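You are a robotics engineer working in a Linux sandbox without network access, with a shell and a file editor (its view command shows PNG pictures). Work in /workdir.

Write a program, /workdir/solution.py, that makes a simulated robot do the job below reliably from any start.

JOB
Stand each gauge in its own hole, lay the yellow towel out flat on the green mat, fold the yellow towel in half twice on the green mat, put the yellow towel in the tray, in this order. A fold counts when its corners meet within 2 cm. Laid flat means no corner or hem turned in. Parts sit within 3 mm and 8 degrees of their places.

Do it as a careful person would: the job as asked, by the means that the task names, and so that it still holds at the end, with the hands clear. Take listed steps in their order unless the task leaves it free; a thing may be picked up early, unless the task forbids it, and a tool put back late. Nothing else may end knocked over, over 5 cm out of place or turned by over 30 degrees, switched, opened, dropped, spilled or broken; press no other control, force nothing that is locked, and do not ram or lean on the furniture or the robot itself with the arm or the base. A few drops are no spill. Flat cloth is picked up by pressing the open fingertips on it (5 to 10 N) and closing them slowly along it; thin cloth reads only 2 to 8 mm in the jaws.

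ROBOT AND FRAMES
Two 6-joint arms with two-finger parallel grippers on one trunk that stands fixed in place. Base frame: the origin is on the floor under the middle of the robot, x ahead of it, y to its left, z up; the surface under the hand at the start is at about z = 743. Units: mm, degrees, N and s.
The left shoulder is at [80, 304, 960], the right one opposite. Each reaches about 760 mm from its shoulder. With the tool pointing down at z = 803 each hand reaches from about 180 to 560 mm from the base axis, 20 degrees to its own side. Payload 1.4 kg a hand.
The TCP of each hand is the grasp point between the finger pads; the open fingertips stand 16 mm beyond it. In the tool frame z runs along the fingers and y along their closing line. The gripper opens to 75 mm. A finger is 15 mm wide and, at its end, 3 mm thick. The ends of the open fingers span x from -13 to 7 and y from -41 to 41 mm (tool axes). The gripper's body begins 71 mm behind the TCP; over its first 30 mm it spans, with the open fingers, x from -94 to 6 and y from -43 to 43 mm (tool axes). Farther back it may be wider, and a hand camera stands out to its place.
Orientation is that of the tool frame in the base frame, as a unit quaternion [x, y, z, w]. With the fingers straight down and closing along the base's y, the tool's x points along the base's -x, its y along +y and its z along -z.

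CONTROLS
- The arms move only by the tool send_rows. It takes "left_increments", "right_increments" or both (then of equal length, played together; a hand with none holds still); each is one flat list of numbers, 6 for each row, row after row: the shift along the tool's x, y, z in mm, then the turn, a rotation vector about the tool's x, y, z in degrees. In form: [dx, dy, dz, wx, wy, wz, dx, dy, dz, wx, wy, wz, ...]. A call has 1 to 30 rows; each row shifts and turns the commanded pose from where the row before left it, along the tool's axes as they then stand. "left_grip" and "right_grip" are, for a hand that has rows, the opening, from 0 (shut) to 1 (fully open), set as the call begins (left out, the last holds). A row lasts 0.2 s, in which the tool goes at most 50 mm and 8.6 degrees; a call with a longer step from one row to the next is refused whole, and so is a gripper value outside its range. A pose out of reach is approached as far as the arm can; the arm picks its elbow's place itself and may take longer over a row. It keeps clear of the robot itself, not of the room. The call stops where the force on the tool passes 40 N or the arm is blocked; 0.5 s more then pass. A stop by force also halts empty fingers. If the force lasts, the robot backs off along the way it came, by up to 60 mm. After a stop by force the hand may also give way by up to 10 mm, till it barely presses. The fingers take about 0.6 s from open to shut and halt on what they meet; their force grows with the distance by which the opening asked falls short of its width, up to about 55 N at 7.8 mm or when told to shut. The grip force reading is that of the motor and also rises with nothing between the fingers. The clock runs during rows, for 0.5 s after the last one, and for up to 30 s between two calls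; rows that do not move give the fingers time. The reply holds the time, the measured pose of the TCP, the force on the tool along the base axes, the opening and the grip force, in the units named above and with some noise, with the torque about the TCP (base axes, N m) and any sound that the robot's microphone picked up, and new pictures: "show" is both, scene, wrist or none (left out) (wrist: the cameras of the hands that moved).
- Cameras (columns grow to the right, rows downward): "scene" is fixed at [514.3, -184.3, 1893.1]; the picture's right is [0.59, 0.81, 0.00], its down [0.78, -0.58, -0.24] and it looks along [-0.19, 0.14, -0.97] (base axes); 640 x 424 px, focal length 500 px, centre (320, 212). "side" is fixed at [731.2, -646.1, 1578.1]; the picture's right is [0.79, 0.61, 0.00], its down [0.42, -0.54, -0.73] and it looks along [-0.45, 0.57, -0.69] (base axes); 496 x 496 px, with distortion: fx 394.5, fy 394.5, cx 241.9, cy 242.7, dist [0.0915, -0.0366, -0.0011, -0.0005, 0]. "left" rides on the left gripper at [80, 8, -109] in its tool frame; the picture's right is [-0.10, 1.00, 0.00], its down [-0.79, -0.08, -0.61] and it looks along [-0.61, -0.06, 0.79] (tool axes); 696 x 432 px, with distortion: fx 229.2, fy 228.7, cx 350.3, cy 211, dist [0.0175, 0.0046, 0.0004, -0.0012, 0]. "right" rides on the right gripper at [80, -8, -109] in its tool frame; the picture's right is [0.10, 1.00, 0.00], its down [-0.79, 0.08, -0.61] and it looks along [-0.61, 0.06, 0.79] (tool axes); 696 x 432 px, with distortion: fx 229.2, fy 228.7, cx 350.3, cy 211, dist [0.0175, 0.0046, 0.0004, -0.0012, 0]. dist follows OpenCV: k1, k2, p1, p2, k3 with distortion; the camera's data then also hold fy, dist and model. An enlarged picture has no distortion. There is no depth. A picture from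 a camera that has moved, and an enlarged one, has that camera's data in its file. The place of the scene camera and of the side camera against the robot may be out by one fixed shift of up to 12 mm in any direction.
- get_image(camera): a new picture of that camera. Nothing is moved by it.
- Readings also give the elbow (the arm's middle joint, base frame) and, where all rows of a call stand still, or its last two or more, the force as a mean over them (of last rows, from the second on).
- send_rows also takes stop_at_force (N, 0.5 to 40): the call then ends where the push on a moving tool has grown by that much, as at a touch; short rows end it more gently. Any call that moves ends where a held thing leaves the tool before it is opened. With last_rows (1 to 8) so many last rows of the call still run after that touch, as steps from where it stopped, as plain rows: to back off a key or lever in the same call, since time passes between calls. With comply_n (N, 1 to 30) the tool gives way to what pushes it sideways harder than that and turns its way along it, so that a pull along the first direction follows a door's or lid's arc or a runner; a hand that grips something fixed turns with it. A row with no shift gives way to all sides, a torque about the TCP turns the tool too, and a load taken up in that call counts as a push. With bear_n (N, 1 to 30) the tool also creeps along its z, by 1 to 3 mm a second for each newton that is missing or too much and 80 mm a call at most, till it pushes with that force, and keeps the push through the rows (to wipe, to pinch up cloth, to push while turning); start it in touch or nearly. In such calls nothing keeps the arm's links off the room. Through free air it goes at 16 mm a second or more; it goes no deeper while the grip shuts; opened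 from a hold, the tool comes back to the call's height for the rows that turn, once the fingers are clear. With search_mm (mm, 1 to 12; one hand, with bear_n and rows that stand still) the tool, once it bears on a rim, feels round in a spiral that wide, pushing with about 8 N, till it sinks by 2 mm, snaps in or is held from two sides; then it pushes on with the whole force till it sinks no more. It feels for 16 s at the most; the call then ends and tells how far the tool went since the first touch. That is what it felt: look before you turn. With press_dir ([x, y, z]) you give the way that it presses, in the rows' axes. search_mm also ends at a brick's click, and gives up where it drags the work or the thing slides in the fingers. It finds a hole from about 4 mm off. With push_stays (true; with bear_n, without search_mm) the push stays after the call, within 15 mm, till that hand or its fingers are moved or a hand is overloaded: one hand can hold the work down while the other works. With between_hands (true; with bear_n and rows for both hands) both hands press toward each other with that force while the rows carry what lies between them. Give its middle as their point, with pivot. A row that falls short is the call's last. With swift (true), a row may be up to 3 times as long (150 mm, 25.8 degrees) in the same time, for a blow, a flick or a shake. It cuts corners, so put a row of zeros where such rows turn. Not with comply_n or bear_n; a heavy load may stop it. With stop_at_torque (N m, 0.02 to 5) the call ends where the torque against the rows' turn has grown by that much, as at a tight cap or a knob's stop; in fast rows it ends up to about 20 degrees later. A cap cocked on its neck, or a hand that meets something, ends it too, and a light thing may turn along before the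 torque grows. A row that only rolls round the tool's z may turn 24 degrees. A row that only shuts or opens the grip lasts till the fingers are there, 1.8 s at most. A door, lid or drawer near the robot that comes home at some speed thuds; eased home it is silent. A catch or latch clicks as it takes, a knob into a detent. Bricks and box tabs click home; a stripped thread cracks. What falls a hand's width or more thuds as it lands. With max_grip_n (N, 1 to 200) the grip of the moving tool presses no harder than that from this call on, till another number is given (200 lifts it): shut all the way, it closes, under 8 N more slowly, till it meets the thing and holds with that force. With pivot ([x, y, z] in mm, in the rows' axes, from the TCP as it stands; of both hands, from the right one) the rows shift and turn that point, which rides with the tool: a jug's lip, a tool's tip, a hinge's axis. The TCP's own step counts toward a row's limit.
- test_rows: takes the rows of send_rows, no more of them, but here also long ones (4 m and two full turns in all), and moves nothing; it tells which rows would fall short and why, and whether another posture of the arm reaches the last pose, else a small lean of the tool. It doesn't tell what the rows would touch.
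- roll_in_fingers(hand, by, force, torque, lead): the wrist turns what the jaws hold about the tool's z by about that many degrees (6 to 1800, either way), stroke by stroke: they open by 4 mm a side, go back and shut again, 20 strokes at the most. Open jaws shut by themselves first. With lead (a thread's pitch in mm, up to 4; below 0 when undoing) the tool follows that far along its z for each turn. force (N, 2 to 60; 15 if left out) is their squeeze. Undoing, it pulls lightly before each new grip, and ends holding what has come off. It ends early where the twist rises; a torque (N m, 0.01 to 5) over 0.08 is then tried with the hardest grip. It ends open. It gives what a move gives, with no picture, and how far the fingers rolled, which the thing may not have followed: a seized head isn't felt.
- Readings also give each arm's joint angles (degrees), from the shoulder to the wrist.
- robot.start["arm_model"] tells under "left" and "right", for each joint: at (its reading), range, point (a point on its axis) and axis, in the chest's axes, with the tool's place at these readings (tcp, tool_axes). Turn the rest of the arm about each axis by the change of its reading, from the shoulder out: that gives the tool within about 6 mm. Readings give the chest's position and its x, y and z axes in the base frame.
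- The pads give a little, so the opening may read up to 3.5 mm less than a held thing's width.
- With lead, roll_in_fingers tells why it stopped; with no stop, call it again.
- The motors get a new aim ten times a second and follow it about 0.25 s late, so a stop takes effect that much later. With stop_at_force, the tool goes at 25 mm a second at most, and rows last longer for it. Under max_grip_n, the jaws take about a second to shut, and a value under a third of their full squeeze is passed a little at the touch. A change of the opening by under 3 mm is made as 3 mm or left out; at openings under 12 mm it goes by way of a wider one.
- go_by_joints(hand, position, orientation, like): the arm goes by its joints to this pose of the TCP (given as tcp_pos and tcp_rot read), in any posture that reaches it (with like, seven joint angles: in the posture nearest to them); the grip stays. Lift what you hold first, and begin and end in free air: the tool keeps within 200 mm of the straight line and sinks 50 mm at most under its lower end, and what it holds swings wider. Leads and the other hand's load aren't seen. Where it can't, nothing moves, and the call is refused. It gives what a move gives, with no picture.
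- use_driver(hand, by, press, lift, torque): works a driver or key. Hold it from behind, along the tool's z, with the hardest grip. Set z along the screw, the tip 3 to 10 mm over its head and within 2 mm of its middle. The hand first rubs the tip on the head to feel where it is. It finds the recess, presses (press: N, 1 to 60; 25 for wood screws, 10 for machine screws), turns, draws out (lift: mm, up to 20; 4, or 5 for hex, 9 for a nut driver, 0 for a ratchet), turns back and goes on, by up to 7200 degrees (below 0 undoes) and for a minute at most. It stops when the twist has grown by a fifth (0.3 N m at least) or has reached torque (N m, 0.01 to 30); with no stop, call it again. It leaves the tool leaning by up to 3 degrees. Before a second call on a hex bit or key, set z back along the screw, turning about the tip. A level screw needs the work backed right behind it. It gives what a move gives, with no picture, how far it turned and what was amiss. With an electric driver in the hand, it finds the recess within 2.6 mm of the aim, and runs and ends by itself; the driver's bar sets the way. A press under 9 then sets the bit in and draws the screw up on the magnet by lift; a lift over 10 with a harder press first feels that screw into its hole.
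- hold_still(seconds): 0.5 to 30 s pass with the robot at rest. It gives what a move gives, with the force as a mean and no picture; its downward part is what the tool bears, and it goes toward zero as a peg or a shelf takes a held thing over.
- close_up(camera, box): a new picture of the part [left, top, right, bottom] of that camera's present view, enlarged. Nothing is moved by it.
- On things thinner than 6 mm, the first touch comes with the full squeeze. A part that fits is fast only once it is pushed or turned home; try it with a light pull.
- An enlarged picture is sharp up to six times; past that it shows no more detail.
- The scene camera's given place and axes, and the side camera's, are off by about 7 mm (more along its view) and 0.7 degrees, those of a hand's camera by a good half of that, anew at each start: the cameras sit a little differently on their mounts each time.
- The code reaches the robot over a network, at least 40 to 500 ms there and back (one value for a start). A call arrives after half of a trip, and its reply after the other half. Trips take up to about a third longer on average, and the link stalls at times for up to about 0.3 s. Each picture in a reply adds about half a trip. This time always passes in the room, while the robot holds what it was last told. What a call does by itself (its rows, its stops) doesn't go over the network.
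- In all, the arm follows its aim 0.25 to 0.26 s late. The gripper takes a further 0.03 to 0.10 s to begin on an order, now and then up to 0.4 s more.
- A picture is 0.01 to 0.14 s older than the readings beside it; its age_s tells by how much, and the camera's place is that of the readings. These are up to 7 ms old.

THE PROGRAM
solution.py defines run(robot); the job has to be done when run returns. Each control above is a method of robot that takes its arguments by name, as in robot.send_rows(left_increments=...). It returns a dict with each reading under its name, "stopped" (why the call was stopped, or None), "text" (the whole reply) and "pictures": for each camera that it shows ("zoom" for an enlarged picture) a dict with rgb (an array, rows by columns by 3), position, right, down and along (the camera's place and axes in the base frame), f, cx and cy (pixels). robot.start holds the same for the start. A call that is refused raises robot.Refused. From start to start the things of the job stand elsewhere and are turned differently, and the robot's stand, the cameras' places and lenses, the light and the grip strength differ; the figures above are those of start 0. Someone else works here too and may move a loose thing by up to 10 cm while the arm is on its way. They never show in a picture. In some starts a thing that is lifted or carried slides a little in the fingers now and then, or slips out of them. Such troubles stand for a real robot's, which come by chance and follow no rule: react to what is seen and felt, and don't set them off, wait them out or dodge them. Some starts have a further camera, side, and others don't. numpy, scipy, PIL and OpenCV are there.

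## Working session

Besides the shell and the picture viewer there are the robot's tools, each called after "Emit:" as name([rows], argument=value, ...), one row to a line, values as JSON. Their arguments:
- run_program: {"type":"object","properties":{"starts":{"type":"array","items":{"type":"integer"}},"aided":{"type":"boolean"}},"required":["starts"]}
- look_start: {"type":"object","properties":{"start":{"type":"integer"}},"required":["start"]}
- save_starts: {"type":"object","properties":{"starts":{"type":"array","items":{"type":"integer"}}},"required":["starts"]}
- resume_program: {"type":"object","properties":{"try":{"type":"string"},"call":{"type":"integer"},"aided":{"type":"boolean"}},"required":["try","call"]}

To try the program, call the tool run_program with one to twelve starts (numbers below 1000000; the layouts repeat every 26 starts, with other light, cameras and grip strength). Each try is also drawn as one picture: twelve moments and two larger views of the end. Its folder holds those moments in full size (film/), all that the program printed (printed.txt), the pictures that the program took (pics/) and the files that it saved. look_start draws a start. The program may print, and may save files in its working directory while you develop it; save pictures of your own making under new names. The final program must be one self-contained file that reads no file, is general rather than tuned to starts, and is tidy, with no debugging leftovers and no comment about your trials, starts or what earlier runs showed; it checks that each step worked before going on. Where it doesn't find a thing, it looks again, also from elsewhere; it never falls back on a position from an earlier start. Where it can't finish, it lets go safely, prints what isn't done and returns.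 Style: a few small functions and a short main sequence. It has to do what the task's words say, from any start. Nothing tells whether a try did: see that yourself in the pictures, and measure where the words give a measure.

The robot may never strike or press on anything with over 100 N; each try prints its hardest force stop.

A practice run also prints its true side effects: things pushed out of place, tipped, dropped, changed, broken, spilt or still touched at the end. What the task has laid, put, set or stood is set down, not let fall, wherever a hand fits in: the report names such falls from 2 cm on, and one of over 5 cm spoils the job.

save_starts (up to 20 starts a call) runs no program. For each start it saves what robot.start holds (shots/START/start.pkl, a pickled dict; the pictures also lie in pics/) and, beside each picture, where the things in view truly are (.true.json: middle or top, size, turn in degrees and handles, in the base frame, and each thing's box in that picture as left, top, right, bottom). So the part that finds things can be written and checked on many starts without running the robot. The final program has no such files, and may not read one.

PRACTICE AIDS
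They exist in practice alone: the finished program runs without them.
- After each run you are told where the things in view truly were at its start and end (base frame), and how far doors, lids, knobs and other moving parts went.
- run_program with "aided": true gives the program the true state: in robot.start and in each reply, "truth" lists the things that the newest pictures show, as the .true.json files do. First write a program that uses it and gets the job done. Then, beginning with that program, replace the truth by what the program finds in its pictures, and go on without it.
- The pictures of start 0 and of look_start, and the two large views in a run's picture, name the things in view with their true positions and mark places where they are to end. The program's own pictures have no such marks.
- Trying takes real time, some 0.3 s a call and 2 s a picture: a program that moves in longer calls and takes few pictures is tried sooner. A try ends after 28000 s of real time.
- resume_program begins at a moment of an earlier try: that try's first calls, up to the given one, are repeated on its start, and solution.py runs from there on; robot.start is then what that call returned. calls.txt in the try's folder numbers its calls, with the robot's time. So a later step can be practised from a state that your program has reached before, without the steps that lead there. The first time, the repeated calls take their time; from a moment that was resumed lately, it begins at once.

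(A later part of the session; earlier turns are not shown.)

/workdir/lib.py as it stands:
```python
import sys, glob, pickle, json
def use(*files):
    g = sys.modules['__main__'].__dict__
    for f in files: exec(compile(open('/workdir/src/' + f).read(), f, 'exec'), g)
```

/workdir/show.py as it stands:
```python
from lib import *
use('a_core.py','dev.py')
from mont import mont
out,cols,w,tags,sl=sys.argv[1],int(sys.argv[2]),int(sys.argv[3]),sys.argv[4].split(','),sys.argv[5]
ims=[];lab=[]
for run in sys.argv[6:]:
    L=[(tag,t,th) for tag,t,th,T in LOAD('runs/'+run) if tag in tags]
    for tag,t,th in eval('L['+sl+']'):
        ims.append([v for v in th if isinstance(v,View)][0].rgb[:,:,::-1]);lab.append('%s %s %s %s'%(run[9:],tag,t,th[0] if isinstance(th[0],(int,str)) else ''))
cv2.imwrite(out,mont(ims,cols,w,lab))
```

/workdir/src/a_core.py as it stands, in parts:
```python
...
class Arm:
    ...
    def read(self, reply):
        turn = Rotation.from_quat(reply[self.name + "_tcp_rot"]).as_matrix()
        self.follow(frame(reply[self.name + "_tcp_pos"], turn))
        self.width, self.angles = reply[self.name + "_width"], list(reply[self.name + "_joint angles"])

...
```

Emit:
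run_program(starts=[0,1,2,3,4,5,6,7,8,9,10,11], aided=true)

```text
start 0: the program ran to its end; ended at 325 s after 166 calls; force stops 0; side effects: none; picture: runs/048_start0/film.png
truly, at the start (base frame, mm): oak block middle [548.0, 361.0, 755.0], turned 20.0 degrees; sixteen millimetre gauge middle [419.0, 350.0, 771.0], turned -100.0 degrees; twenty millimetre gauge middle [217.0, 445.0, 771.0], turned -179.0 degrees; twenty-four millimetre gauge middle [217.0, 301.0, 771.0], turned 148.0 degrees; twenty-eight millimetre gauge middle [251.0, 512.0, 771.0], turned 42.0 degrees; thirty-two millimetre gauge middle [412.0, 299.0, 771.0], turned -82.0 degrees; thirty-six millimetre gauge middle [451.0, 498.0, 771.0], turned 126.0 degrees; forty millimetre gauge middle [282.0, 368.0, 771.0], turned -151.0 degrees; yellow towel middle [333.0, -134.0, 763.0], its own corners [[322.0, -191.0, 744.0], [372.0, -224.0, 790.0], [435.0, -115.0, 744.0], [260.0, -10.0, 744.0]], 29% lying open; green mat top [455.0, 0.0, 743.0], turned -90.0 degrees; tray top [370.0, -385.0, 744.0], turned -90.0 degrees
truly, at the end (base frame, mm): oak block middle [548.0, 361.0, 755.0], turned 20.0 degrees; sixteen millimetre gauge middle [419.0, 350.0, 771.0], turned -100.0 degrees; twenty millimetre gauge middle [217.0, 445.0, 771.0], turned -179.0 degrees; twenty-four millimetre gauge middle [217.0, 301.0, 771.0], turned 148.0 degrees; twenty-eight millimetre gauge middle [251.0, 512.0, 771.0], turned 42.0 degrees; thirty-two millimetre gauge middle [412.0, 299.0, 771.0], turned -82.0 degrees; thirty-six millimetre gauge middle [451.0, 498.0, 771.0], turned 126.0 degrees; forty millimetre gauge middle [282.0, 368.0, 771.0], turned -151.0 degrees; yellow towel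 middle [388.0, 6.0, 760.0], its own corners [[372.0, 189.0, 755.0], [432.0, 79.0, 744.0], [382.0, -220.0, 744.0], [397.0, 2.0, 749.0]], 31% lying open; green mat top [455.0, 0.0, 743.0], turned -90.0 degrees; tray top [370.0, -385.0, 744.0], turned -90.0 degrees; tray middle [370.0, -385.0, 755.0], turned -90.0 degrees
[17 22s] calib [456.1  -0.2   0. ] 0.7 5 5
CRASH Failed('the towel would not lie flat') [('run', 1848), ('main', 1944), ('lay_flat', 1711)]
real 623 cpu 11

start 1: the program ran to its end; ended at 249 s after 128 calls; force stops 0; side effects: none; picture: runs/048_start1/film.png
truly, at the start (base frame, mm): oak block middle [567.0, 305.0, 755.0], turned -156.0 degrees; sixteen millimetre gauge middle [442.0, 327.0, 771.0], turned 140.0 degrees; twenty millimetre gauge middle [265.0, 307.0, 771.0], turned -77.0 degrees; twenty-four millimetre gauge middle [373.0, 345.0, 771.0], turned -66.0 degrees; twenty-eight millimetre gauge middle [537.0, 422.0, 771.0], turned 25.0 degrees; thirty-two millimetre gauge middle [388.0, 421.0, 771.0], turned -86.0 degrees; thirty-six millimetre gauge middle [250.0, 229.0, 771.0], turned 156.0 degrees; forty millimetre gauge middle [322.0, 278.0, 771.0], turned -43.0 degrees; yellow towel middle [374.0, -144.0, 764.0], its own corners [[379.0, -191.0, 744.0], [462.0, -206.0, 772.0], [487.0, -156.0, 744.0], [315.0, -13.0, 744.0]], 28% lying open; green mat top [505.0, -50.0, 743.0], turned -90.0 degrees; tray top [420.0, -435.0, 744.0], turned -90.0 degrees
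truly, at the end (base frame, mm): oak block middle [567.0, 305.0, 755.0], turned -156.0 degrees; sixteen millimetre gauge middle [442.0, 327.0, 771.0], turned 140.0 degrees; twenty millimetre gauge middle [265.0, 307.0, 771.0], turned -77.0 degrees; twenty-four millimetre gauge middle [373.0, 345.0, 771.0], turned -66.0 degrees; twenty-eight millimetre gauge middle [537.0, 422.0, 771.0], turned 25.0 degrees; thirty-two millimetre gauge middle [388.0, 421.0, 771.0], turned -86.0 degrees; thirty-six millimetre gauge middle [250.0, 229.0, 771.0], turned 156.0 degrees; forty millimetre gauge middle [322.0, 278.0, 771.0], turned -43.0 degrees; yellow towel middle [425.0, -60.0, 745.0], its own corners [[559.0, 126.0, 747.0], [344.0, 107.0, 744.0], [286.0, -257.0, 744.0], [552.0, -235.0, 744.0]], 88% lying open; green mat top [505.0, -50.0, 743.0], turned -90.0 degrees; tray top [420.0, -435.0, 744.0], turned -90.0 degrees; tray middle [420.0, -435.0, 755.0], turned -90.0 degrees
[17 23s] calib [506.1 -50.4  -0.2] 0.61 5 5
[79 155s] STOPPED stopped in row 4 (right hand): the held thing left the tool; the commanded pose is now the measured one
CRASH Failed('the towel would not lie flat') [('run', 1848), ('main', 1944), ('lay_flat', 1711)]
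real 427 cpu 12

start 2: the program ran to its end; ended at 269 s after 141 calls; force stops 0; side effects: none; picture: runs/048_start2/film.png
truly, at the start (base frame, mm): oak block middle [581.0, 369.0, 755.0], turned -156.0 degrees; sixteen millimetre gauge middle [350.0, 355.0, 771.0], turned 38.0 degrees; twenty millimetre gauge middle [329.0, 451.0, 771.0], turned -106.0 degrees; twenty-four millimetre gauge middle [220.0, 215.0, 771.0], turned -139.0 degrees; twenty-eight millimetre gauge middle [395.0, 324.0, 771.0], turned 86.0 degrees; thirty-two millimetre gauge middle [464.0, 227.0, 771.0], turned -171.0 degrees; thirty-six millimetre gauge middle [335.0, 245.0, 771.0], turned -96.0 degrees; forty millimetre gauge middle [241.0, 318.0, 771.0], turned -150.0 degrees; yellow towel middle [306.0, -195.0, 762.0], its own corners [[308.0, -246.0, 744.0], [375.0, -261.0, 777.0], [420.0, -151.0, 744.0], [208.0, -70.0, 744.0]], 33% lying open; green mat top [455.0, -100.0, 743.0], turned -90.0 degrees; tray top [370.0, -485.0, 744.0], turned -90.0 degrees
truly, at the end (base frame, mm): oak block middle [581.0, 369.0, 755.0], turned -156.0 degrees; sixteen millimetre gauge middle [350.0, 355.0, 771.0], turned 38.0 degrees; twenty millimetre gauge middle [329.0, 451.0, 771.0], turned -106.0 degrees; twenty-four millimetre gauge middle [220.0, 215.0, 771.0], turned -139.0 degrees; twenty-eight millimetre gauge middle [395.0, 324.0, 771.0], turned 86.0 degrees; thirty-two millimetre gauge middle [464.0, 227.0, 771.0], turned -171.0 degrees; thirty-six millimetre gauge middle [335.0, 245.0, 771.0], turned -96.0 degrees; forty millimetre gauge middle [241.0, 318.0, 771.0], turned -150.0 degrees; yellow towel middle [421.0, -60.0, 745.0], its own corners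 [[554.0, -254.0, 747.0], [295.0, -232.0, 765.0], [290.0, 140.0, 744.0], [548.0, 103.0, 744.0]], 99% lying open; green mat top [455.0, -100.0, 743.0], turned -90.0 degrees; tray top [370.0, -485.0, 744.0], turned -90.0 degrees; tray middle [370.0, -485.0, 755.0], turned -90.0 degrees
[17 20s] calib [ 455.7 -100.2    0.3] 0.7 4 4
[55 95s] held back dict_values([np.float64(19.04874181191427), np.float64(18.45922098651741)])
CRASH Failed('the towel would not lie flat') [('run', 1848), ('main', 1944), ('lay_flat', 1711)]
real 486 cpu 11

start 3: the program ran to its end; ended at 653 s after 300 calls; force stops 0; side effects: none; picture: runs/048_start3/film.png
truly, at the start (base frame, mm): oak block middle [616.0, 358.0, 755.0], turned 92.0 degrees; sixteen millimetre gauge middle [417.0, 350.0, 771.0], turned -143.0 degrees; twenty millimetre gauge middle [561.0, 243.0, 771.0], turned -93.0 degrees; twenty-four millimetre gauge middle [347.0, 432.0, 771.0], turned 70.0 degrees; twenty-eight millimetre gauge middle [328.0, 344.0, 771.0], turned -174.0 degrees; thirty-two millimetre gauge middle [521.0, 384.0, 771.0], turned 3.0 degrees; thirty-six millimetre gauge middle [467.0, 312.0, 771.0], turned 82.0 degrees; forty millimetre gauge middle [436.0, 418.0, 771.0], turned -166.0 degrees; yellow towel middle [382.0, -214.0, 761.0], its own corners [[383.0, -276.0, 744.0], [398.0, -371.0, 772.0], [406.0, -157.0, 744.0], [267.0, -136.0, 741.0]], 29% lying open; green mat top [555.0, -50.0, 743.0], turned -90.0 degrees; tray top [470.0, -435.0, 744.0], turned -90.0 degrees; tray middle [470.0, -435.0, 755.0], turned -90.0 degrees
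truly, at the end (base frame, mm): oak block middle [616.0, 358.0, 755.0], turned 92.0 degrees; sixteen millimetre gauge middle [417.0, 350.0, 771.0], turned -143.0 degrees; twenty millimetre gauge middle [561.0, 243.0, 771.0], turned -93.0 degrees; twenty-four millimetre gauge middle [347.0, 432.0, 771.0], turned 70.0 degrees; twenty-eight millimetre gauge middle [328.0, 344.0, 771.0], turned -174.0 degrees; thirty-two millimetre gauge middle [521.0, 384.0, 771.0], turned 3.0 degrees; thirty-six millimetre gauge middle [467.0, 312.0, 771.0], turned 82.0 degrees; forty millimetre gauge middle [436.0, 418.0, 771.0], turned -166.0 degrees; yellow towel middle [467.0, -419.0, 751.0], its own corners [[568.0, -471.0, 749.0], [558.0, -484.0, 760.0], [558.0, -463.0, 745.0], [554.0, -486.0, 750.0]], 25% lying open; green mat top [555.0, -50.0, 743.0], turned -90.0 degrees; tray top [470.0, -435.0, 744.0], turned -90.0 degrees; tray middle [470.0, -435.0, 755.0], turned -90.0 degrees
[17 26s] calib [556.3 -50.    0.2] 0.64 5 5
[55 113s] STOPPED stopped in row 4 (right hand): the held thing left the tool; the commanded pose is now the measured one
real 1113 cpu 15

start 4: the program ran to its end; ended at 475 s after 255 calls; force stops 0; side effects: none; picture: runs/048_start4/film.png
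truly, at the start (base frame, mm): oak block middle [679.0, 353.0, 755.0], turned 178.0 degrees; sixteen millimetre gauge middle [439.0, 467.0, 771.0], turned 74.0 degrees; twenty millimetre gauge middle [564.0, 293.0, 771.0], turned 139.0 degrees; twenty-four millimetre gauge middle [562.0, 474.0, 771.0], turned -24.0 degrees; twenty-eight millimetre gauge middle [441.0, 277.0, 771.0], turned -48.0 degrees; thirty-two millimetre gauge middle [380.0, 414.0, 771.0], turned -161.0 degrees; thirty-six millimetre gauge middle [448.0, 389.0, 771.0], turned 69.0 degrees; forty millimetre gauge middle [522.0, 356.0, 771.0], turned -177.0 degrees; yellow towel middle [391.0, -194.0, 760.0], its own corners [[364.0, -223.0, 744.0], [447.0, -329.0, 769.0], [454.0, -222.0, 744.0], [340.0, -50.0, 744.0]], 31% lying open; green mat top [555.0, -50.0, 743.0], turned -90.0 degrees; tray top [470.0, -435.0, 744.0], turned -90.0 degrees; tray middle [470.0, -435.0, 755.0], turned -90.0 degrees
truly, at the end (base frame, mm): oak block middle [679.0, 353.0, 755.0], turned 178.0 degrees; sixteen millimetre gauge middle [439.0, 467.0, 771.0], turned 74.0 degrees; twenty millimetre gauge middle [564.0, 293.0, 771.0], turned 139.0 degrees; twenty-four millimetre gauge middle [562.0, 474.0, 771.0], turned -24.0 degrees; twenty-eight millimetre gauge middle [441.0, 277.0, 771.0], turned -48.0 degrees; thirty-two millimetre gauge middle [380.0, 414.0, 771.0], turned -161.0 degrees; thirty-six millimetre gauge middle [448.0, 389.0, 771.0], turned 69.0 degrees; forty millimetre gauge middle [522.0, 356.0, 771.0], turned -177.0 degrees; yellow towel middle [448.0, -427.0, 752.0], its own corners [[544.0, -478.0, 768.0], [531.0, -439.0, 755.0], [534.0, -425.0, 754.0], [537.0, -478.0, 750.0]],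 24% lying open; green mat top [555.0, -50.0, 743.0], turned -90.0 degrees; tray top [470.0, -435.0, 744.0], turned -90.0 degrees; tray middle [470.0, -435.0, 755.0], turned -90.0 degrees
[17 21s] calib [555.5 -50.9  -0.1] 0.68 5 5
real 908 cpu 14

start 5: the program ran to its end; ended at 360 s after 177 calls; force stops 0; side effects: none; picture: runs/048_start5/film.png
truly, at the start (base frame, mm): oak block middle [611.0, 345.0, 755.0], turned 42.0 degrees; sixteen millimetre gauge middle [448.0, 433.0, 771.0], turned -42.0 degrees; twenty millimetre gauge middle [328.0, 221.0, 771.0], turned 70.0 degrees; twenty-four millimetre gauge middle [300.0, 270.0, 771.0], turned -142.0 degrees; twenty-eight millimetre gauge middle [396.0, 407.0, 771.0], turned -97.0 degrees; thirty-two millimetre gauge middle [401.0, 265.0, 771.0], turned -100.0 degrees; thirty-six millimetre gauge middle [371.0, 339.0, 771.0], turned 86.0 degrees; forty millimetre gauge middle [374.0, 499.0, 771.0], turned -69.0 degrees; yellow towel middle [331.0, -192.0, 763.0], its own corners [[317.0, -240.0, 744.0], [427.0, -219.0, 773.0], [438.0, -172.0, 744.0], [235.0, -97.0, 743.0]], 27% lying open; green mat top [505.0, -50.0, 743.0], turned -90.0 degrees; tray top [420.0, -435.0, 744.0], turned -90.0 degrees; tray middle [420.0, -435.0, 755.0], turned -90.0 degrees
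truly, at the end (base frame, mm): oak block middle [611.0, 345.0, 755.0], turned 42.0 degrees; sixteen millimetre gauge middle [448.0, 433.0, 771.0], turned -42.0 degrees; twenty millimetre gauge middle [328.0, 221.0, 771.0], turned 70.0 degrees; twenty-four millimetre gauge middle [300.0, 270.0, 771.0], turned -142.0 degrees; twenty-eight millimetre gauge middle [396.0, 407.0, 771.0], turned -97.0 degrees; thirty-two millimetre gauge middle [401.0, 265.0, 771.0], turned -100.0 degrees; thirty-six millimetre gauge middle [371.0, 339.0, 771.0], turned 86.0 degrees; forty millimetre gauge middle [374.0, 499.0, 771.0], turned -69.0 degrees; yellow towel middle [373.0, -60.0, 750.0], its own corners [[291.0, -112.0, 744.0], [278.0, -207.0, 746.0], [296.0, 139.0, 761.0], [545.0, 68.0, 755.0]], 61% lying open; green mat top [505.0, -50.0, 743.0], turned -90.0 degrees; tray top [420.0, -435.0, 744.0], turned -90.0 degrees; tray middle [420.0, -435.0, 755.0], turned -90.0 degrees
[17 24s] calib [506.5 -50.    0.1] 0.65 5 5
CRASH Failed('the towel would not lie flat') [('run', 1848), ('main', 1944), ('lay_flat', 1711)]
real 757 cpu 12

start 6: the program ran to its end; ended at 295 s after 145 calls; force stops 0; side effects: none; picture: runs/048_start6/film.png
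truly, at the start (base frame, mm): oak block middle [615.0, 263.0, 755.0], turned -90.0 degrees; sixteen millimetre gauge middle [431.0, 281.0, 771.0], turned 95.0 degrees; twenty millimetre gauge middle [317.0, 196.0, 771.0], turned -107.0 degrees; twenty-four millimetre gauge middle [493.0, 272.0, 771.0], turned -29.0 degrees; twenty-eight millimetre gauge middle [437.0, 342.0, 771.0], turned 105.0 degrees; thirty-two millimetre gauge middle [457.0, 448.0, 771.0], turned -61.0 degrees; thirty-six millimetre gauge middle [323.0, 372.0, 771.0], turned 26.0 degrees; forty millimetre gauge middle [342.0, 262.0, 771.0], turned -32.0 degrees; yellow towel middle [394.0, -228.0, 760.0], its own corners [[396.0, -276.0, 744.0], [481.0, -288.0, 772.0], [519.0, -178.0, 744.0], [282.0, -127.0, 744.0]], 32% lying open; green mat top [505.0, -100.0, 743.0], turned -90.0 degrees; tray top [420.0, -485.0, 744.0], turned -90.0 degrees
truly, at the end (base frame, mm): oak block middle [615.0, 263.0, 755.0], turned -90.0 degrees; sixteen millimetre gauge middle [431.0, 281.0, 771.0], turned 95.0 degrees; twenty millimetre gauge middle [317.0, 196.0, 771.0], turned -107.0 degrees; twenty-four millimetre gauge middle [493.0, 272.0, 771.0], turned -29.0 degrees; twenty-eight millimetre gauge middle [437.0, 342.0, 771.0], turned 105.0 degrees; thirty-two millimetre gauge middle [457.0, 448.0, 771.0], turned -61.0 degrees; thirty-six millimetre gauge middle [323.0, 372.0, 771.0], turned 26.0 degrees; forty millimetre gauge middle [342.0, 262.0, 771.0], turned -32.0 degrees; yellow towel middle [428.0, -484.0, 749.0], its own corners [[329.0, -432.0, 745.0], [327.0, -431.0, 751.0], [330.0, -426.0, 752.0], [340.0, -423.0, 758.0]], 26% lying open; green mat top [505.0, -100.0, 743.0], turned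 -90.0 degrees; tray top [420.0, -485.0, 744.0], turned -90.0 degrees; tray middle [420.0, -485.0, 755.0], turned -90.0 degrees
[17 26s] calib [ 505.2 -101.6   -0.2] 0.78 5 5
real 558 cpu 9

start 7: the program ran to its end; ended at 358 s after 182 calls; force stops 0; side effects: none; picture: runs/048_start7/film.png
truly, at the start (base frame, mm): oak block middle [613.0, 405.0, 755.0], turned 13.0 degrees; sixteen millimetre gauge middle [356.0, 399.0, 771.0], turned 4.0 degrees; twenty millimetre gauge middle [457.0, 529.0, 771.0], turned -146.0 degrees; twenty-four millimetre gauge middle [474.0, 462.0, 771.0], turned 29.0 degrees; twenty-eight millimetre gauge middle [400.0, 371.0, 771.0], turned 151.0 degrees; thirty-two millimetre gauge middle [360.0, 500.0, 771.0], turned -91.0 degrees; thirty-six millimetre gauge middle [525.0, 589.0, 771.0], turned 156.0 degrees; forty millimetre gauge middle [330.0, 564.0, 771.0], turned -46.0 degrees; yellow towel middle [376.0, -97.0, 762.0], its own corners [[378.0, -144.0, 744.0], [473.0, -140.0, 744.0], [461.0, -54.0, 744.0], [324.0, 23.0, 744.0]], 31% lying open; green mat top [555.0, 50.0, 743.0], turned -90.0 degrees; tray top [470.0, -335.0, 744.0], turned -90.0 degrees
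truly, at the end (base frame, mm): oak block middle [613.0, 405.0, 755.0], turned 13.0 degrees; sixteen millimetre gauge middle [356.0, 399.0, 771.0], turned 4.0 degrees; twenty millimetre gauge middle [457.0, 529.0, 771.0], turned -146.0 degrees; twenty-four millimetre gauge middle [474.0, 462.0, 771.0], turned 29.0 degrees; twenty-eight millimetre gauge middle [400.0, 371.0, 771.0], turned 151.0 degrees; thirty-two millimetre gauge middle [360.0, 500.0, 771.0], turned -91.0 degrees; thirty-six millimetre gauge middle [525.0, 589.0, 771.0], turned 156.0 degrees; forty millimetre gauge middle [330.0, 564.0, 771.0], turned -46.0 degrees; yellow towel middle [453.0, 45.0, 745.0], its own corners [[586.0, -151.0, 744.0], [314.0, -136.0, 756.0], [323.0, 237.0, 760.0], [548.0, 132.0, 745.0]], 89% lying open; green mat top [555.0, 50.0, 743.0], turned -90.0 degrees; tray top [470.0, -335.0, 744.0], turned -90.0 degrees; tray middle [470.0, -335.0, 755.0], turned -90.0 degrees
[17 24s] calib [557.2  50.4   0.1] 0.67 5 5
CRASH Failed('the towel would not lie flat') [('run', 1848), ('main', 1944), ('lay_flat', 1711)]
real 723 cpu 11

start 8: the program ran to its end; ended at 20 s after 17 calls; force stops 0; side effects: none; picture: runs/048_start8/film.png
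truly, at the start (base frame, mm): oak block middle [532.0, 297.0, 755.0], turned -72.0 degrees; sixteen millimetre gauge middle [416.0, 358.0, 771.0], turned -154.0 degrees; twenty millimetre gauge middle [356.0, 326.0, 771.0], turned -8.0 degrees; twenty-four millimetre gauge middle [359.0, 259.0, 771.0], turned -20.0 degrees; twenty-eight millimetre gauge middle [295.0, 363.0, 771.0], turned 137.0 degrees; thirty-two millimetre gauge middle [416.0, 302.0, 771.0], turned 71.0 degrees; thirty-six millimetre gauge middle [380.0, 416.0, 771.0], turned 33.0 degrees; forty millimetre gauge middle [601.0, 451.0, 771.0], turned -25.0 degrees; yellow towel middle [364.0, -148.0, 764.0], its own corners [[345.0, -200.0, 744.0], [413.0, -244.0, 757.0], [444.0, -191.0, 744.0], [337.0, 3.0, 744.0]], 27% lying open; green mat top [505.0, -50.0, 743.0], turned -90.0 degrees; tray top [420.0, -435.0, 744.0], turned -90.0 degrees
truly, at the end (base frame, mm): oak block middle [532.0, 297.0, 755.0], turned -72.0 degrees; sixteen millimetre gauge middle [416.0, 358.0, 771.0], turned -154.0 degrees; twenty millimetre gauge middle [356.0, 326.0, 771.0], turned -8.0 degrees; twenty-four millimetre gauge middle [359.0, 259.0, 771.0], turned -20.0 degrees; twenty-eight millimetre gauge middle [295.0, 363.0, 771.0], turned 137.0 degrees; thirty-two millimetre gauge middle [416.0, 302.0, 771.0], turned 71.0 degrees; thirty-six millimetre gauge middle [380.0, 416.0, 771.0], turned 33.0 degrees; forty millimetre gauge middle [601.0, 451.0, 771.0], turned -25.0 degrees; yellow towel middle [364.0, -148.0, 764.0], its own corners [[345.0, -200.0, 744.0], [413.0, -244.0, 757.0], [444.0, -191.0, 744.0], [337.0, 3.0, 744.0]], 27% lying open; green mat top [505.0, -50.0, 743.0], turned -90.0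 degrees; tray top [420.0, -435.0, 744.0], turned -90.0 degrees; tray middle [420.0, -435.0, 755.0], turned -90.0 degrees
[17 20s] calib [505.8 -50.1   0. ] 0.43 2 3
CRASH Failed("the hand cameras can't make out the edges of the mat") [('RIG', 1872), ('calibrate', 564), ('fit_arms', 551)]
real 36 cpu 3

start 9: the program ran to its end; ended at 380 s after 169 calls; force stops 0; side effects: none; picture: runs/048_start9/film.png
truly, at the start (base frame, mm): oak block middle [623.0, 356.0, 755.0], turned 174.0 degrees; sixteen millimetre gauge middle [505.0, 402.0, 771.0], turned -143.0 degrees; twenty millimetre gauge middle [260.0, 389.0, 771.0], turned 98.0 degrees; twenty-four millimetre gauge middle [387.0, 244.0, 771.0], turned -121.0 degrees; twenty-eight millimetre gauge middle [447.0, 334.0, 771.0], turned 179.0 degrees; thirty-two millimetre gauge middle [266.0, 295.0, 771.0], turned -159.0 degrees; thirty-six millimetre gauge middle [344.0, 436.0, 771.0], turned -134.0 degrees; forty millimetre gauge middle [528.0, 252.0, 771.0], turned 72.0 degrees; yellow towel middle [338.0, -208.0, 766.0], its own corners [[337.0, -263.0, 744.0], [457.0, -216.0, 744.0], [428.0, -170.0, 744.0], [237.0, -149.0, 743.0]], 25% lying open; green mat top [505.0, -50.0, 743.0], turned -90.0 degrees; tray top [420.0, -435.0, 744.0], turned -90.0 degrees
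truly, at the end (base frame, mm): oak block middle [623.0, 356.0, 755.0], turned 174.0 degrees; sixteen millimetre gauge middle [505.0, 402.0, 771.0], turned -143.0 degrees; twenty millimetre gauge middle [260.0, 389.0, 771.0], turned 98.0 degrees; twenty-four millimetre gauge middle [387.0, 244.0, 771.0], turned -121.0 degrees; twenty-eight millimetre gauge middle [447.0, 334.0, 771.0], turned 179.0 degrees; thirty-two millimetre gauge middle [266.0, 295.0, 771.0], turned -159.0 degrees; thirty-six millimetre gauge middle [344.0, 436.0, 771.0], turned -134.0 degrees; forty millimetre gauge middle [528.0, 252.0, 771.0], turned 72.0 degrees; yellow towel middle [435.0, -40.0, 746.0], its own corners [[335.0, 90.0, 744.0], [552.0, 114.0, 752.0], [552.0, -232.0, 758.0], [290.0, -207.0, 753.0]], 84% lying open; green mat top [505.0, -50.0, 743.0], turned -90.0 degrees; tray top [420.0, -435.0, 744.0], turned -90.0 degrees; tray middle [420.0, -435.0, 755.0], turned -90.0 degrees
[17 28s] calib [507.6 -48.9   0.2] 0.66 4 5
CRASH Failed('the towel would not lie flat') [('run', 1848), ('main', 1944), ('lay_flat', 1711)]
real 703 cpu 10

start 10: the program ran to its end; ended at 444 s after 234 calls; force stops 0; side effects: shop towel is still touched; picture: runs/048_start10/film.png
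truly, at the start (base frame, mm): oak block middle [438.0, 243.0, 755.0], turned 0.0 degrees; sixteen millimetre gauge middle [292.0, 219.0, 771.0], turned 17.0 degrees; twenty millimetre gauge middle [451.0, 337.0, 771.0], turned 165.0 degrees; twenty-four millimetre gauge middle [319.0, 440.0, 771.0], turned 117.0 degrees; twenty-eight millimetre gauge middle [366.0, 371.0, 771.0], turned 139.0 degrees; thirty-two millimetre gauge middle [234.0, 225.0, 771.0], turned 109.0 degrees; thirty-six millimetre gauge middle [218.0, 334.0, 771.0], turned -46.0 degrees; forty millimetre gauge middle [450.0, 450.0, 771.0], turned 9.0 degrees; yellow towel middle [332.0, -209.0, 762.0], its own corners [[334.0, -256.0, 744.0], [428.0, -248.0, 744.0], [442.0, -181.0, 744.0], [247.0, -82.0, 744.0]], 31% lying open; green mat top [455.0, -100.0, 743.0], turned -90.0 degrees; tray top [370.0, -485.0, 744.0], turned -90.0 degrees
truly, at the end (base frame, mm): oak block middle [438.0, 243.0, 755.0], turned 0.0 degrees; sixteen millimetre gauge middle [292.0, 219.0, 771.0], turned 17.0 degrees; twenty millimetre gauge middle [451.0, 337.0, 771.0], turned 165.0 degrees; twenty-four millimetre gauge middle [319.0, 440.0, 771.0], turned 117.0 degrees; twenty-eight millimetre gauge middle [366.0, 371.0, 771.0], turned 139.0 degrees; thirty-two millimetre gauge middle [234.0, 225.0, 771.0], turned 109.0 degrees; thirty-six millimetre gauge middle [218.0, 334.0, 771.0], turned -46.0 degrees; forty millimetre gauge middle [450.0, 450.0, 771.0], turned 9.0 degrees; yellow towel middle [361.0, -95.0, 903.0], its own corners [[311.0, -116.0, 964.0], [309.0, -131.0, 973.0], [309.0, -115.0, 974.0], [304.0, -88.0, 1004.0]], 7% lying open; green mat top [455.0, -100.0, 743.0], turned -90.0 degrees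; tray top [370.0, -485.0, 744.0], turned -90.0 degrees; tray middle [370.0, -485.0, 755.0], turned -90.0 degrees
[17 22s] calib [ 457.1 -100.9   -0.4] 0.56 3 5
CRASH Failed('the tray was not found') [('main', 1945), ('put_in_tray', 1790), ('see_tray', 1777)]
real 826 cpu 13

start 11: the program ran to its end; ended at 466 s after 204 calls; force stops 0; side effects: none; picture: runs/048_start11/film.png
truly, at the start (base frame, mm): oak block middle [524.0, 312.0, 755.0], turned -88.0 degrees; sixteen millimetre gauge middle [284.0, 328.0, 771.0], turned -32.0 degrees; twenty millimetre gauge middle [440.0, 390.0, 771.0], turned 6.0 degrees; twenty-four millimetre gauge middle [329.0, 330.0, 771.0], turned 0.0 degrees; twenty-eight millimetre gauge middle [270.0, 435.0, 771.0], turned -152.0 degrees; thirty-two millimetre gauge middle [649.0, 260.0, 771.0], turned 96.0 degrees; thirty-six millimetre gauge middle [583.0, 442.0, 771.0], turned -82.0 degrees; forty millimetre gauge middle [353.0, 250.0, 771.0], turned 29.0 degrees; yellow towel middle [303.0, -206.0, 764.0], its own corners [[284.0, -252.0, 744.0], [342.0, -322.0, 784.0], [300.0, -280.0, 792.0], [248.0, -70.0, 744.0]], 23% lying open; green mat top [505.0, -50.0, 743.0], turned -90.0 degrees; tray top [420.0, -435.0, 744.0], turned -90.0 degrees
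truly, at the end (base frame, mm): oak block middle [517.0, 318.0, 755.0], turned -81.0 degrees; sixteen millimetre gauge middle [284.0, 328.0, 771.0], turned -32.0 degrees; twenty millimetre gauge middle [440.0, 390.0, 771.0], turned 6.0 degrees; twenty-four millimetre gauge middle [329.0, 330.0, 771.0], turned 0.0 degrees; twenty-eight millimetre gauge middle [270.0, 435.0, 771.0], turned -152.0 degrees; thirty-two millimetre gauge middle [608.0, 363.0, 771.0], turned -20.0 degrees; thirty-six millimetre gauge middle [583.0, 442.0, 771.0], turned -82.0 degrees; forty millimetre gauge middle [352.0, 250.0, 771.0], turned 29.0 degrees; yellow towel middle [431.0, -53.0, 746.0], its own corners [[564.0, -227.0, 750.0], [305.0, -235.0, 744.0], [307.0, 150.0, 744.0], [541.0, 92.0, 745.0]], 90% lying open; green mat top [505.0, -50.0, 743.0], turned -90.0 degrees; tray top [420.0, -435.0, 744.0], turned -90.0 degrees; tray middle [420.0, -435.0, 755.0], turned -90.0 degrees
[17 26s] calib [508.2 -50.8   0.3] 0.63 5 5
[141 310s] STOPPED stopped in row 11 (left hand): the arm was blocked; the commanded pose is now the measured one
CRASH Failed('the towel would not lie flat') [('run', 1848), ('main', 1944), ('lay_flat', 1711)]
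real 753 cpu 12
```

```bash
cd /workdir; cat > lays.py <<'E'
import sys,re,glob
for r in sorted(glob.glob('runs/%s_*'%sys.argv[1]),key=lambda s:int(s.split('start')[1])):
    try: L=open(r+'/out.txt').read().splitlines()
    except: continue
    o=[]
    for l in L:
        w=l.split()[2:]
        if not w: continue
        if w[0]=='TOWEL': o.append('| %s'%w[1])
        elif w[0]=='PAIR':
            m=re.search(r"\['(c\d:\d+)', '(c\d:\d+)'\] (-?1)",l); o.append('%s %s+%s'%(w[1],m[1],m[2]) if m else 'nopair')
        elif w[0]=='ONE': o.append('ONE'+w[1][2:-2])
        elif w[0]=='pinch': o.append('w%.0f'%float(w[2]))
        elif w[0]=='LAY': o.append('L%.0f%s'%(float(w[1]),'-' if w[3]=='-1' else ''))
        elif w[0]=='slide': o.append('s')
        elif w[0]=='TROUBLE': o.append('!'+'_'.join(w[-3:] if 'stopped' not in l else w[6:9]))
        elif w[0]=='FLAT': o.append('FLAT'); break
    print(r.split('start')[1],' '.join(o))
E
python3 lays.py 048; python3 show.py v/a.png 8 190 towel :8 048_start{0,1,2,5,7,9}
```

```text
0 | 0.27 6.92 c3:16+c2:9 w2 w8 L195 | 0.96 6.78 c0:18+c1:16 w2 w2 L231 | 0.78 4.89 c0:10+c2:15 w3 w2 L448- | 0.49 4.31 c0:7+c3:14 w2 w2 L359 | 0.55 -4.53 c0:16+c2:16 ONEc2:16 w2 | 0.43 2.15 c0:15+c2:93 w3 w3 L392- | 0.64 -1.09 c0:7+c2:14 ONEc2:14 w2
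1 | 0.25 0.53 c3:15+c1:41 ONEc3:15 !it_was_seen | 0.25 -0.52 c3:16+c1:41 ONEc3:16 !it_was_seen | 0.25 -0.52 c3:16+c1:41 ONEc2:15 w2 | 0.4 3.63 c0:32+c2:37 w0 w2 !missed_the_towel | 0.39 3.33 c0:44+c2:28 w2 w1 !hand):_the_held | 0.42 3.54 c0:51+c2:20 w3 w4 L391- | 0.59 5.46 c0:13+c3:15 w2 w2 L336
2 | 0.31 1.53 c3:16+c1:36 w0 w3 !missed_the_towel | 0.33 2.28 c3:16+c1:15 w1 w0 !missed_the_towel !was_held_back | 0.33 -0.1 c3:16+c2:2 ONEc1:15 w3 | 0.38 4.45 c3:55+c1:7 w3 w4 L389 | 0.68 6.81 c2:17+c1:6 w2 w3 L322- | 0.89 12.06 c3:5+c0:13 w3 w2 L347
3 | 0.28 -0.08 c3:74+c3:17 ONEc3:17 w2 | 0.41 3.41 c1:24+c3:18 w3 w10 !hand):_the_held | 0.27 3.62 c1:12+c3:12 w2 w6 L411 | 0.51 5.97 c1:18+c2:17 w3 w2 L319- | 0.8 9.55 c0:13+c3:16 w2 w2 L358 | 1.0 s s | 0.91 s s | 1.01 8.86 c1:17+c2:15 w2 w2 L335- | 1.0 s | 0.93 s | 1.01 FLAT
4 | 0.31 5.73 c3:16+c2:17 w2 w3 L238 | 0.79 5.46 c0:15+c1:40 w2 w10 L195 | 0.48 3.76 c0:23+c2:9 w3 w3 L381 | 0.55 5.16 c1:15+c2:14 w2 w3 L292- | 0.38 4.12 c0:25+c2:37 w3 w3 L354 | 0.49 4.71 c0:21+c3:9 w2 w2 L330- | 0.97 s | 0.9 s | 1.0 FLAT
5 | 0.26 2.2 c3:17+c1:67 w2 w2 L399 | 0.56 7.06 c2:15+c1:26 w2 w4 L357- | 0.52 6.6 c2:13+c1:39 w2 w6 L352- | 0.54 7.96 c2:14+c1:46 w2 w13 L360- | 0.54 7.75 c2:14+c1:35 w2 w7 L357- | 0.55 6.68 c2:14+c1:42 w2 w11 L359- | 0.57 6.69 c2:14+c1:35 w2 w8 L360-
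6 | 0.31 3.16 c3:15+c1:33 w2 w4 L327 | 0.48 5.5 c3:10+c0:15 w3 w2 L326- | 0.98 FLAT
7 | 0.3 1.84 c3:7+c1:15 w3 w2 L423 | 0.59 6.83 c2:18+c0:16 w2 w2 L449 | 0.57 -4.84 c2:4+c0:16 ONEc2:14 w2 | 0.45 2.96 c2:16+c0:52 w3 w3 L416 | 0.55 5.07 c2:12+c1:14 w2 w2 L348- | 0.88 4.0 c2:15+c1:15 w2 w2 L338- | 0.89 5.53 c2:10+c1:15 w4 w2 L350-
9 | 0.23 0.78 c3:18+c0:65 ONEc3:18 w2 | 0.42 4.51 c1:35+c3:16 w2 w2 L393- | 0.57 5.61 c0:13+c3:11 w2 w2 L328 | 0.48 3.98 c1:11+c3:28 w2 w2 L403- | 0.56 6.04 c1:9+c2:13 w3 w2 L331 | 0.71 8.46 c1:10+c2:15 w6 w2 L321 | 0.78 8.2 c1:11+c2:14 w3 w2 L314
10 | 0.32 5.37 c3:17+c2:10 w2 w13 L198 | 0.63 6.28 c3:15+c1:71 w2 w12 L404- | 0.7 7.87 c2:15+c1:34 w2 w0 !missed_the_towel | 0.71 4.64 c2:9+c1:5 w2 w4 L338 | 0.9 6.0 c3:17+c0:17 w2 w2 L360- | 0.99 s | 0.97 s s s | 1.0 FLAT
11 | 0.22 -2.09 c3:21+c2:73 ONEc3:47 w9 | 0.32 6.98 c3:25+c1:13 w2 w2 L445- | 0.59 6.58 c3:49+c0:14 w12 w2 L371 | 0.94 s | 0.91 s s | 0.91 s !hand):_the_arm | 1.04 5.51 c2:14+c1:17 w32 w2 !missed_the_towel | 1.05 1.74 c2:69+c0:12 w2 w2 L399- | 0.6 3.43 c3:10+c0:8 w3 w6 L326
```

View /workdir/v/a.png

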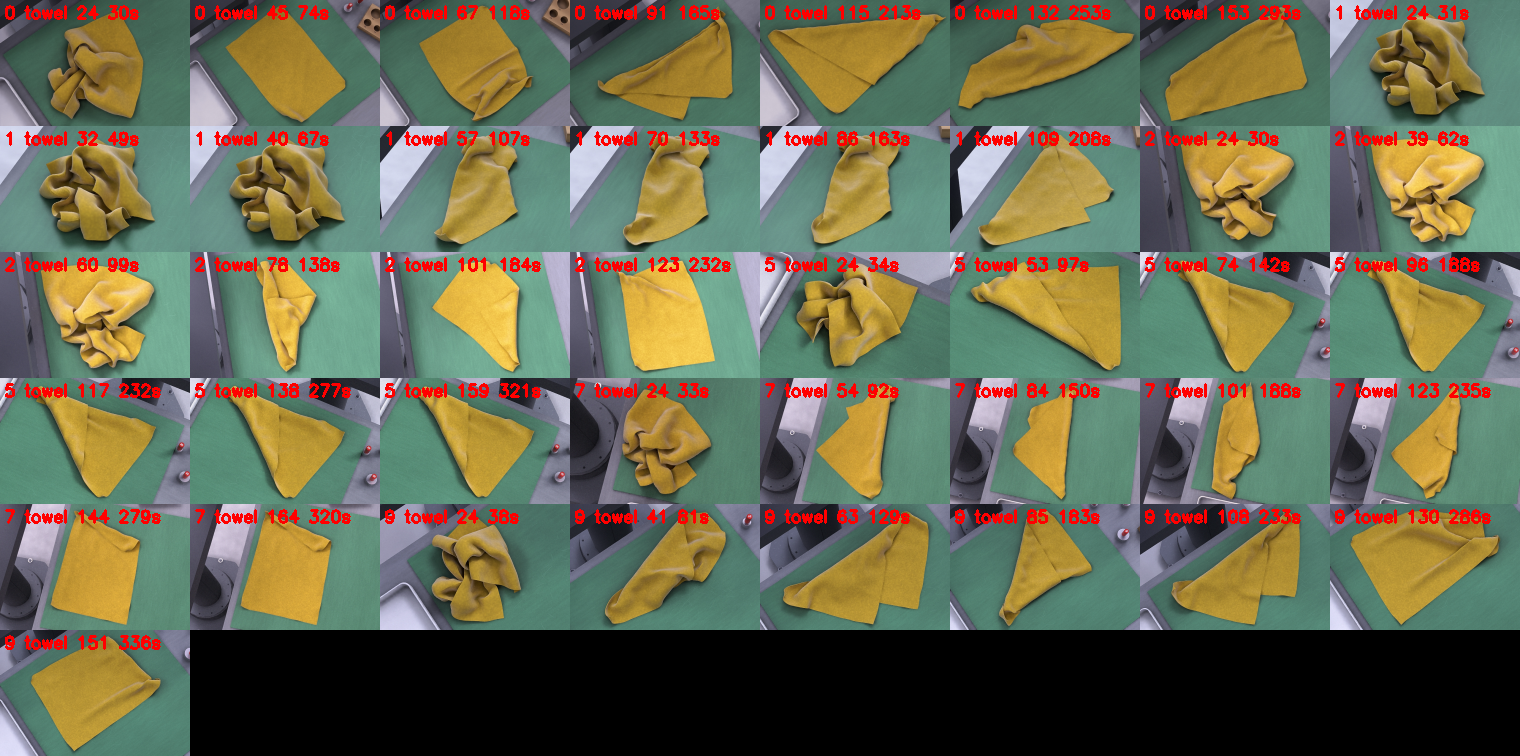

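```bash
cd /workdir; for s in 3 4 6 10; do echo "== $s"; sed -n '/FLAT/,$p' runs/048_start$s/out.txt | grep -v "hem\|TOWEL\|hanging\|over\|tray " | cut -c1-230| sed 's/array//g'; done; grep -B1 FLAT runs/048_*/out.txt | grep sheet
```

```text
== 3
[224 487s] FLAT
[224 487s] FOLD 1.5 [-1.  0.] [('left', -76), ('right', -91)]
[234 510s]  pinch left 2.2 [-3.3  3.2] [-5.   0.3 -0.9] tilt 35
[234 510s]  pinch right 2.5 [ 0.8 -2.9] [-1.2 -1.1 -1.1] tilt 3
[237 510s]  pinched [[578, 131, 747], [327, 152, 744], [318, -240, 744], [564, -237, 744]]
[242 521s]  carried [[368, 143, 764], [327, 151, 744], [320, -240, 744], [354, -228, 762]]
[242 521s]  tips [(([359.1, 116.8, 757.6]), ([ 2.4, -2.7,  2.6]), 41.4, -13.75, 2.2), (([ 350.3, -201.2,  758.6]), ([2.5, 3.2, 3.6]), 37.1, -19.5, 2.4)]
[250 541s]  sheet [379 -44] -3 short [13  1  0  1] blunt [11  0  0  2] off -9 6 true in [13 83 97  6] z [0 0 0 0]
[250 541s] FOLD1 {'10': (12, [3, 3, -12]), '32': (31, [-7, 20, 23])}
[250 541s] FOLD 4.38 [-0.1 -1. ] [('right', -3)]
[260 566s]  pinch right 3.4 [1.  0.5] [ 1.7 -6.7  4.5] tilt 25
[262 566s]  pinched [[342, 142, 786], [354, 150, 768], [318, -216, 744], [312, -197, 766]]
[266 577s]  carried [[322, -183, 801], [332, -176, 790], [318, -216, 744], [313, -197, 766]]
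[266 577s]  tips [(([ 363.8, -176.4,  756.4]), ([0.9, 0.7, 1.4]), 53.4, -26.0, 3.4)]
[272 591s]  sheet [ 371 -123] -3 short [5 2 1 5] blunt [19  2  3  3] off -9 7 true in [ 10  84 220 129] z [12  0 15 12]
[272 591s] FOLD2 {'10': (19, [-4, 18, 5]), '20': (14, [7, 7, -10]), '21': (21, [11, -11, -15]), '30': (23, [-14, 19, 2]), '31': (10, [-10, 1, -3]), '32': (27, [-21, 12, 12])}
[281 612s]  pinch right 6.8 [-2.8 -0.5] [-3.5 10.1  2.2] tilt 3
[286 617s] TRAY 8.0 0 -1 5.0
[293 638s]  laid [[539, -466, 775], [517, -483, 797], [524, -458, 780], [524, -488, 776]]
[300 651s]  sheet [ 467 -421] 0 short [ 3  7 11  0] blunt [ 3 13  3  6] off -9 3 true in [135  11  83 211] z [ 6 16  1  1]
== 4
[179 345s] FLAT
[179 345s] FOLD 1.62 [-1.  0.] [('left', -77), ('right', 72)]
[189 364s]  pinch left 2.7 [-1.1  2.4] [-4.7 -0.4 -2.9] tilt 25
[189 364s]  pinch right 2.3 [-5.7 -0.7] [-7.4  1.6 -0.6] tilt 20
[192 364s]  pinched [[345, 144, 750], [581, 114, 755], [565, -251, 744], [337, -243, 753]]
[197 373s]  carried [[354, 149, 751], [382, 120, 771], [361, -247, 754], [336, -238, 753]]
[197 373s]  tips [(([383.4, 124.7, 760.1]), ([ 0.6, -2.7,  5.1]), 39.2, -21.0, 2.7), (([ 366. , -234.9,  754.1]), ([-2.7,  1.4, -0.9]), 43.7, -16.75, 2.3)]
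[205 385s]  sheet [403 -50] -4 short [10 -2 12  4] blunt [10  0  0  4] off -17 10 true in [15 57 82  4] z [ 9  3 15  7]
[205 385s] FOLD1 {'10': (46, [40, -23, 8]), '32': (39, [-38, 9, 6])}
[205 385s] FOLD 3.75 [-0.1 -1. ] [('right', -4)]
[215 407s]  pinch right 6.1 [-2.   1.1] [3.6 1.  5.1] tilt 30
[217 407s]  pinched [[373, 152, 755], [397, 127, 767], [367, -214, 749], [333, -220, 753]]
[221 416s]  carried [[338, -165, 772], [361, -192, 775], [371, -217, 748], [334, -220, 753]]
[221 416s]  tips [(([ 379.2, -185.9,  754.2]), ([-2.9,  1. , -0.8]), 53.1, -25.75, 5.7)]
[227 424s]  sheet [ 389 -134] -8 short [8 2 5 4] blunt [ 5  3  4 14] off -8 2 true in [ 23  61 182 138] z [24  4  8 24]
[227 424s] FOLD2 {'10': (44, [42, -2, -16]), '20': (53, [49, -10, -20]), '21': (11, [7, -8, -4]), '30': (21, [8, -12, -16]), '31': (35, [-34, -10, 0]), '32': (41, [-41, -2, 4])}
[236 441s]  pinch right 15.2 [-0.4 -1. ] [ 2.2 14.6  1.4] tilt 3
[241 445s] TRAY 8.0 0 -1 13.3
[248 462s]  laid [[506, -475, 797], [519, -440, 776], [521, -426, 775], [521, -467, 775]]
[255 475s]  sheet [ 440 -431] 4 short [-5  5  7 10] blunt [ 7  5  9 12] off -9 16 true in [145   9  53 185] z [ 6 24 10 10]
== 6
[71 148s] FLAT
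[71 148s] FOLD 7.75 [-1. -0.] [('left', -89), ('right', -89)]
[81 172s]  pinch left 2.0 [-1.2  1.6] [-1.3  2.3 -0.7] tilt 10
[81 172s]  pinch right 2.5 [-1.6 -1.2] [-7.9 -0.5 -2.5] tilt 3
[84 172s]  pinched [[293, -262, 744], [536, -257, 744], [536, 131, 757], [283, 124, 744]]
[89 183s]  carried [[295, -263, 744], [325, -263, 755], [311, 127, 768], [280, 124, 744]]
[89 183s]  tips [(([314.9, 112.7, 756.3]), ([ 3.9, -1.8,  1.3]), 39.2, 0.0, 2.0), (([ 324.1, -249. ,  753.7]), ([-2.2,  0.3, -1.3]), 39.6, -8.5, 2.5)]
[97 199s]  sheet [355 -68] 2 short [4 2 6 1] blunt [2 2 0 3] off -6 2 true in [ 5 99 98  2] z [ 0 16  0  0]
[97 199s] FOLD1 {'10': (16, [2, 0, 16]), '32': (5, [1, 4, -3])}
[97 199s] FOLD 6.88 [ 0. -1.] [('right', 2)]
[107 223s]  pinch right 5.8 [-0.7 -2.8] [ 0.4 -6.7  0.6] tilt 5
[109 223s]  pinched [[296, -260, 744], [298, -260, 760], [290, 129, 756], [288, 126, 744]]
[113 235s]  carried [[298, -254, 744], [298, -252, 759], [326, -169, 770], [326, -167, 759]]
[113 235s]  tips [(([ 350.7, -210.5,  756. ]), ([ 0.1, -0.4,  1. ]), 56.7, -12.0, 4.0)]
[119 244s]  sheet [ 359 -156] 0 short [3 1 1 0] blunt [2 1 1 1] off -2 5 true in [  4  95 225 131] z [10  0 18 18]
[119 244s] FOLD2 {'10': (10, [-4, 2, 10]), '20': (16, [-7, 3, 15]), '21': (5, [-3, 1, 5]), '30': (21, [-3, 12, 18]), '31': (12, [1, 10, 8]), '32': (10, [4, 9, 3])}
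[128 264s]  pinch right 11.0 [-0.5 -0.3] [ 0.2  9.3 -0.8] tilt 3
[133 269s] TRAY 4.0 180 -1 7.2
[139 285s]  laid [[346, -446, 745], [334, -444, 766], [352, -427, 790], [363, -423, 791]]
[145 294s]  sheet [ 430 -492] 3 short [4 1 2 3] blunt [ 2  1  2 11] off -7 4 true in [ 95 231 127   1] z [ 1 14 14  7]
== 10
[172 337s] FLAT
[172 337s] FOLD 4.0 [-1.  0.] [('left', -90), ('right', -90)]
[182 358s]  pinch left 2.8 [-3.5  1.5] [-6.5 -0.7  1.3] tilt 40
[182 358s]  pinch right 2.8 [-3.3 -1.8] [-7.6 -1.2 -1.8] tilt 3
[185 358s]  pinched [[300, -270, 746], [540, -271, 744], [548, 120, 744], [308, 120, 752]]
[190 368s]  carried [[299, -270, 746], [331, -272, 755], [341, 125, 757], [307, 120, 751]]
[190 368s]  tips [(([340.9, 104.1, 755.4]), ([-1.1, -0.3,  0.4]), 41.5, -11.0, 2.6), (([ 330.1, -258.6,  755.2]), ([-2.4,  0.9,  0.2]), 41.3, -9.25, 2.6)]
[197 379s]  sheet [369 -77] -1 short [0 0 0 4] blunt [0 1 2 6] off -3 5 true in [ 4 92 88  2] z [ 1 18 23  7]
[197 379s] FOLD1 {'10': (18, [7, -2, 17]), '32': (20, [-13, 1, -16])}
[197 379s] FOLD 6.25 [-0. -1.] [('right', -1)]
[206 400s]  pinch right 5.5 [-1.3  0.5] [-0.9 -0.7  1.5] tilt 10
[208 400s]  pinched [[298, -261, 745], [305, -262, 762], [317, 114, 779], [322, 127, 755]]
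[212 410s]  carried [[298, -260, 746], [300, -261, 758], [307, -217, 785], [313, -205, 773]]
[212 410s]  tips [(([ 355.5, -224.2,  757.2]), ([-1.4, -0.7,  2.2]), 53.5, -12.5, 5.0)]
[218 419s]  sheet [ 367 -167] -1 short [0 0 0 0] blunt [6 1 1 3] off 0 4 true in [  1  91 225 138] z [ 4  3 12 12]
[218 419s] FOLD2 {'10': (5, [-3, -1, 4]), '20': (7, [6, -4, 3]), '21': (9, [9, -3, -1]), '30': (14, [5, 6, 12]), '31': (13, [8, 7, 8]), '32': (13, [-1, 10, 9])}
[227 437s]  pinch right 12.0 [ 0.5 -1.8] [0.3 9.2 1.1] tilt 3
runs/048_start10/out.txt-[172 337s]  sheet [431 -78] 0 short [2 6 0 6] blunt [4 1 3 6] off -4 4 true in [1 7 1 4] z [2 0 0 7]
runs/048_start3/out.txt-[224 487s]  sheet [444 -45] -1 short [2 4 3 3] blunt [3 5 4 8] off -3 3 true in [1 5 4 2] z [2 0 3 0]
runs/048_start4/out.txt-[179 345s]  sheet [460 -57] -2 short [ 5  4 12  3] blunt [ 6  0 14  4] off -8 1 true in [10  4 13  4] z [ 9  0 12  8]
runs/048_start6/out.txt-[71 148s]  sheet [423 -65] 0 short [5 4 2 4] blunt [4 3 2 6] off -6 4 true in [5 5 5 4] z [6 0 7 0]
```

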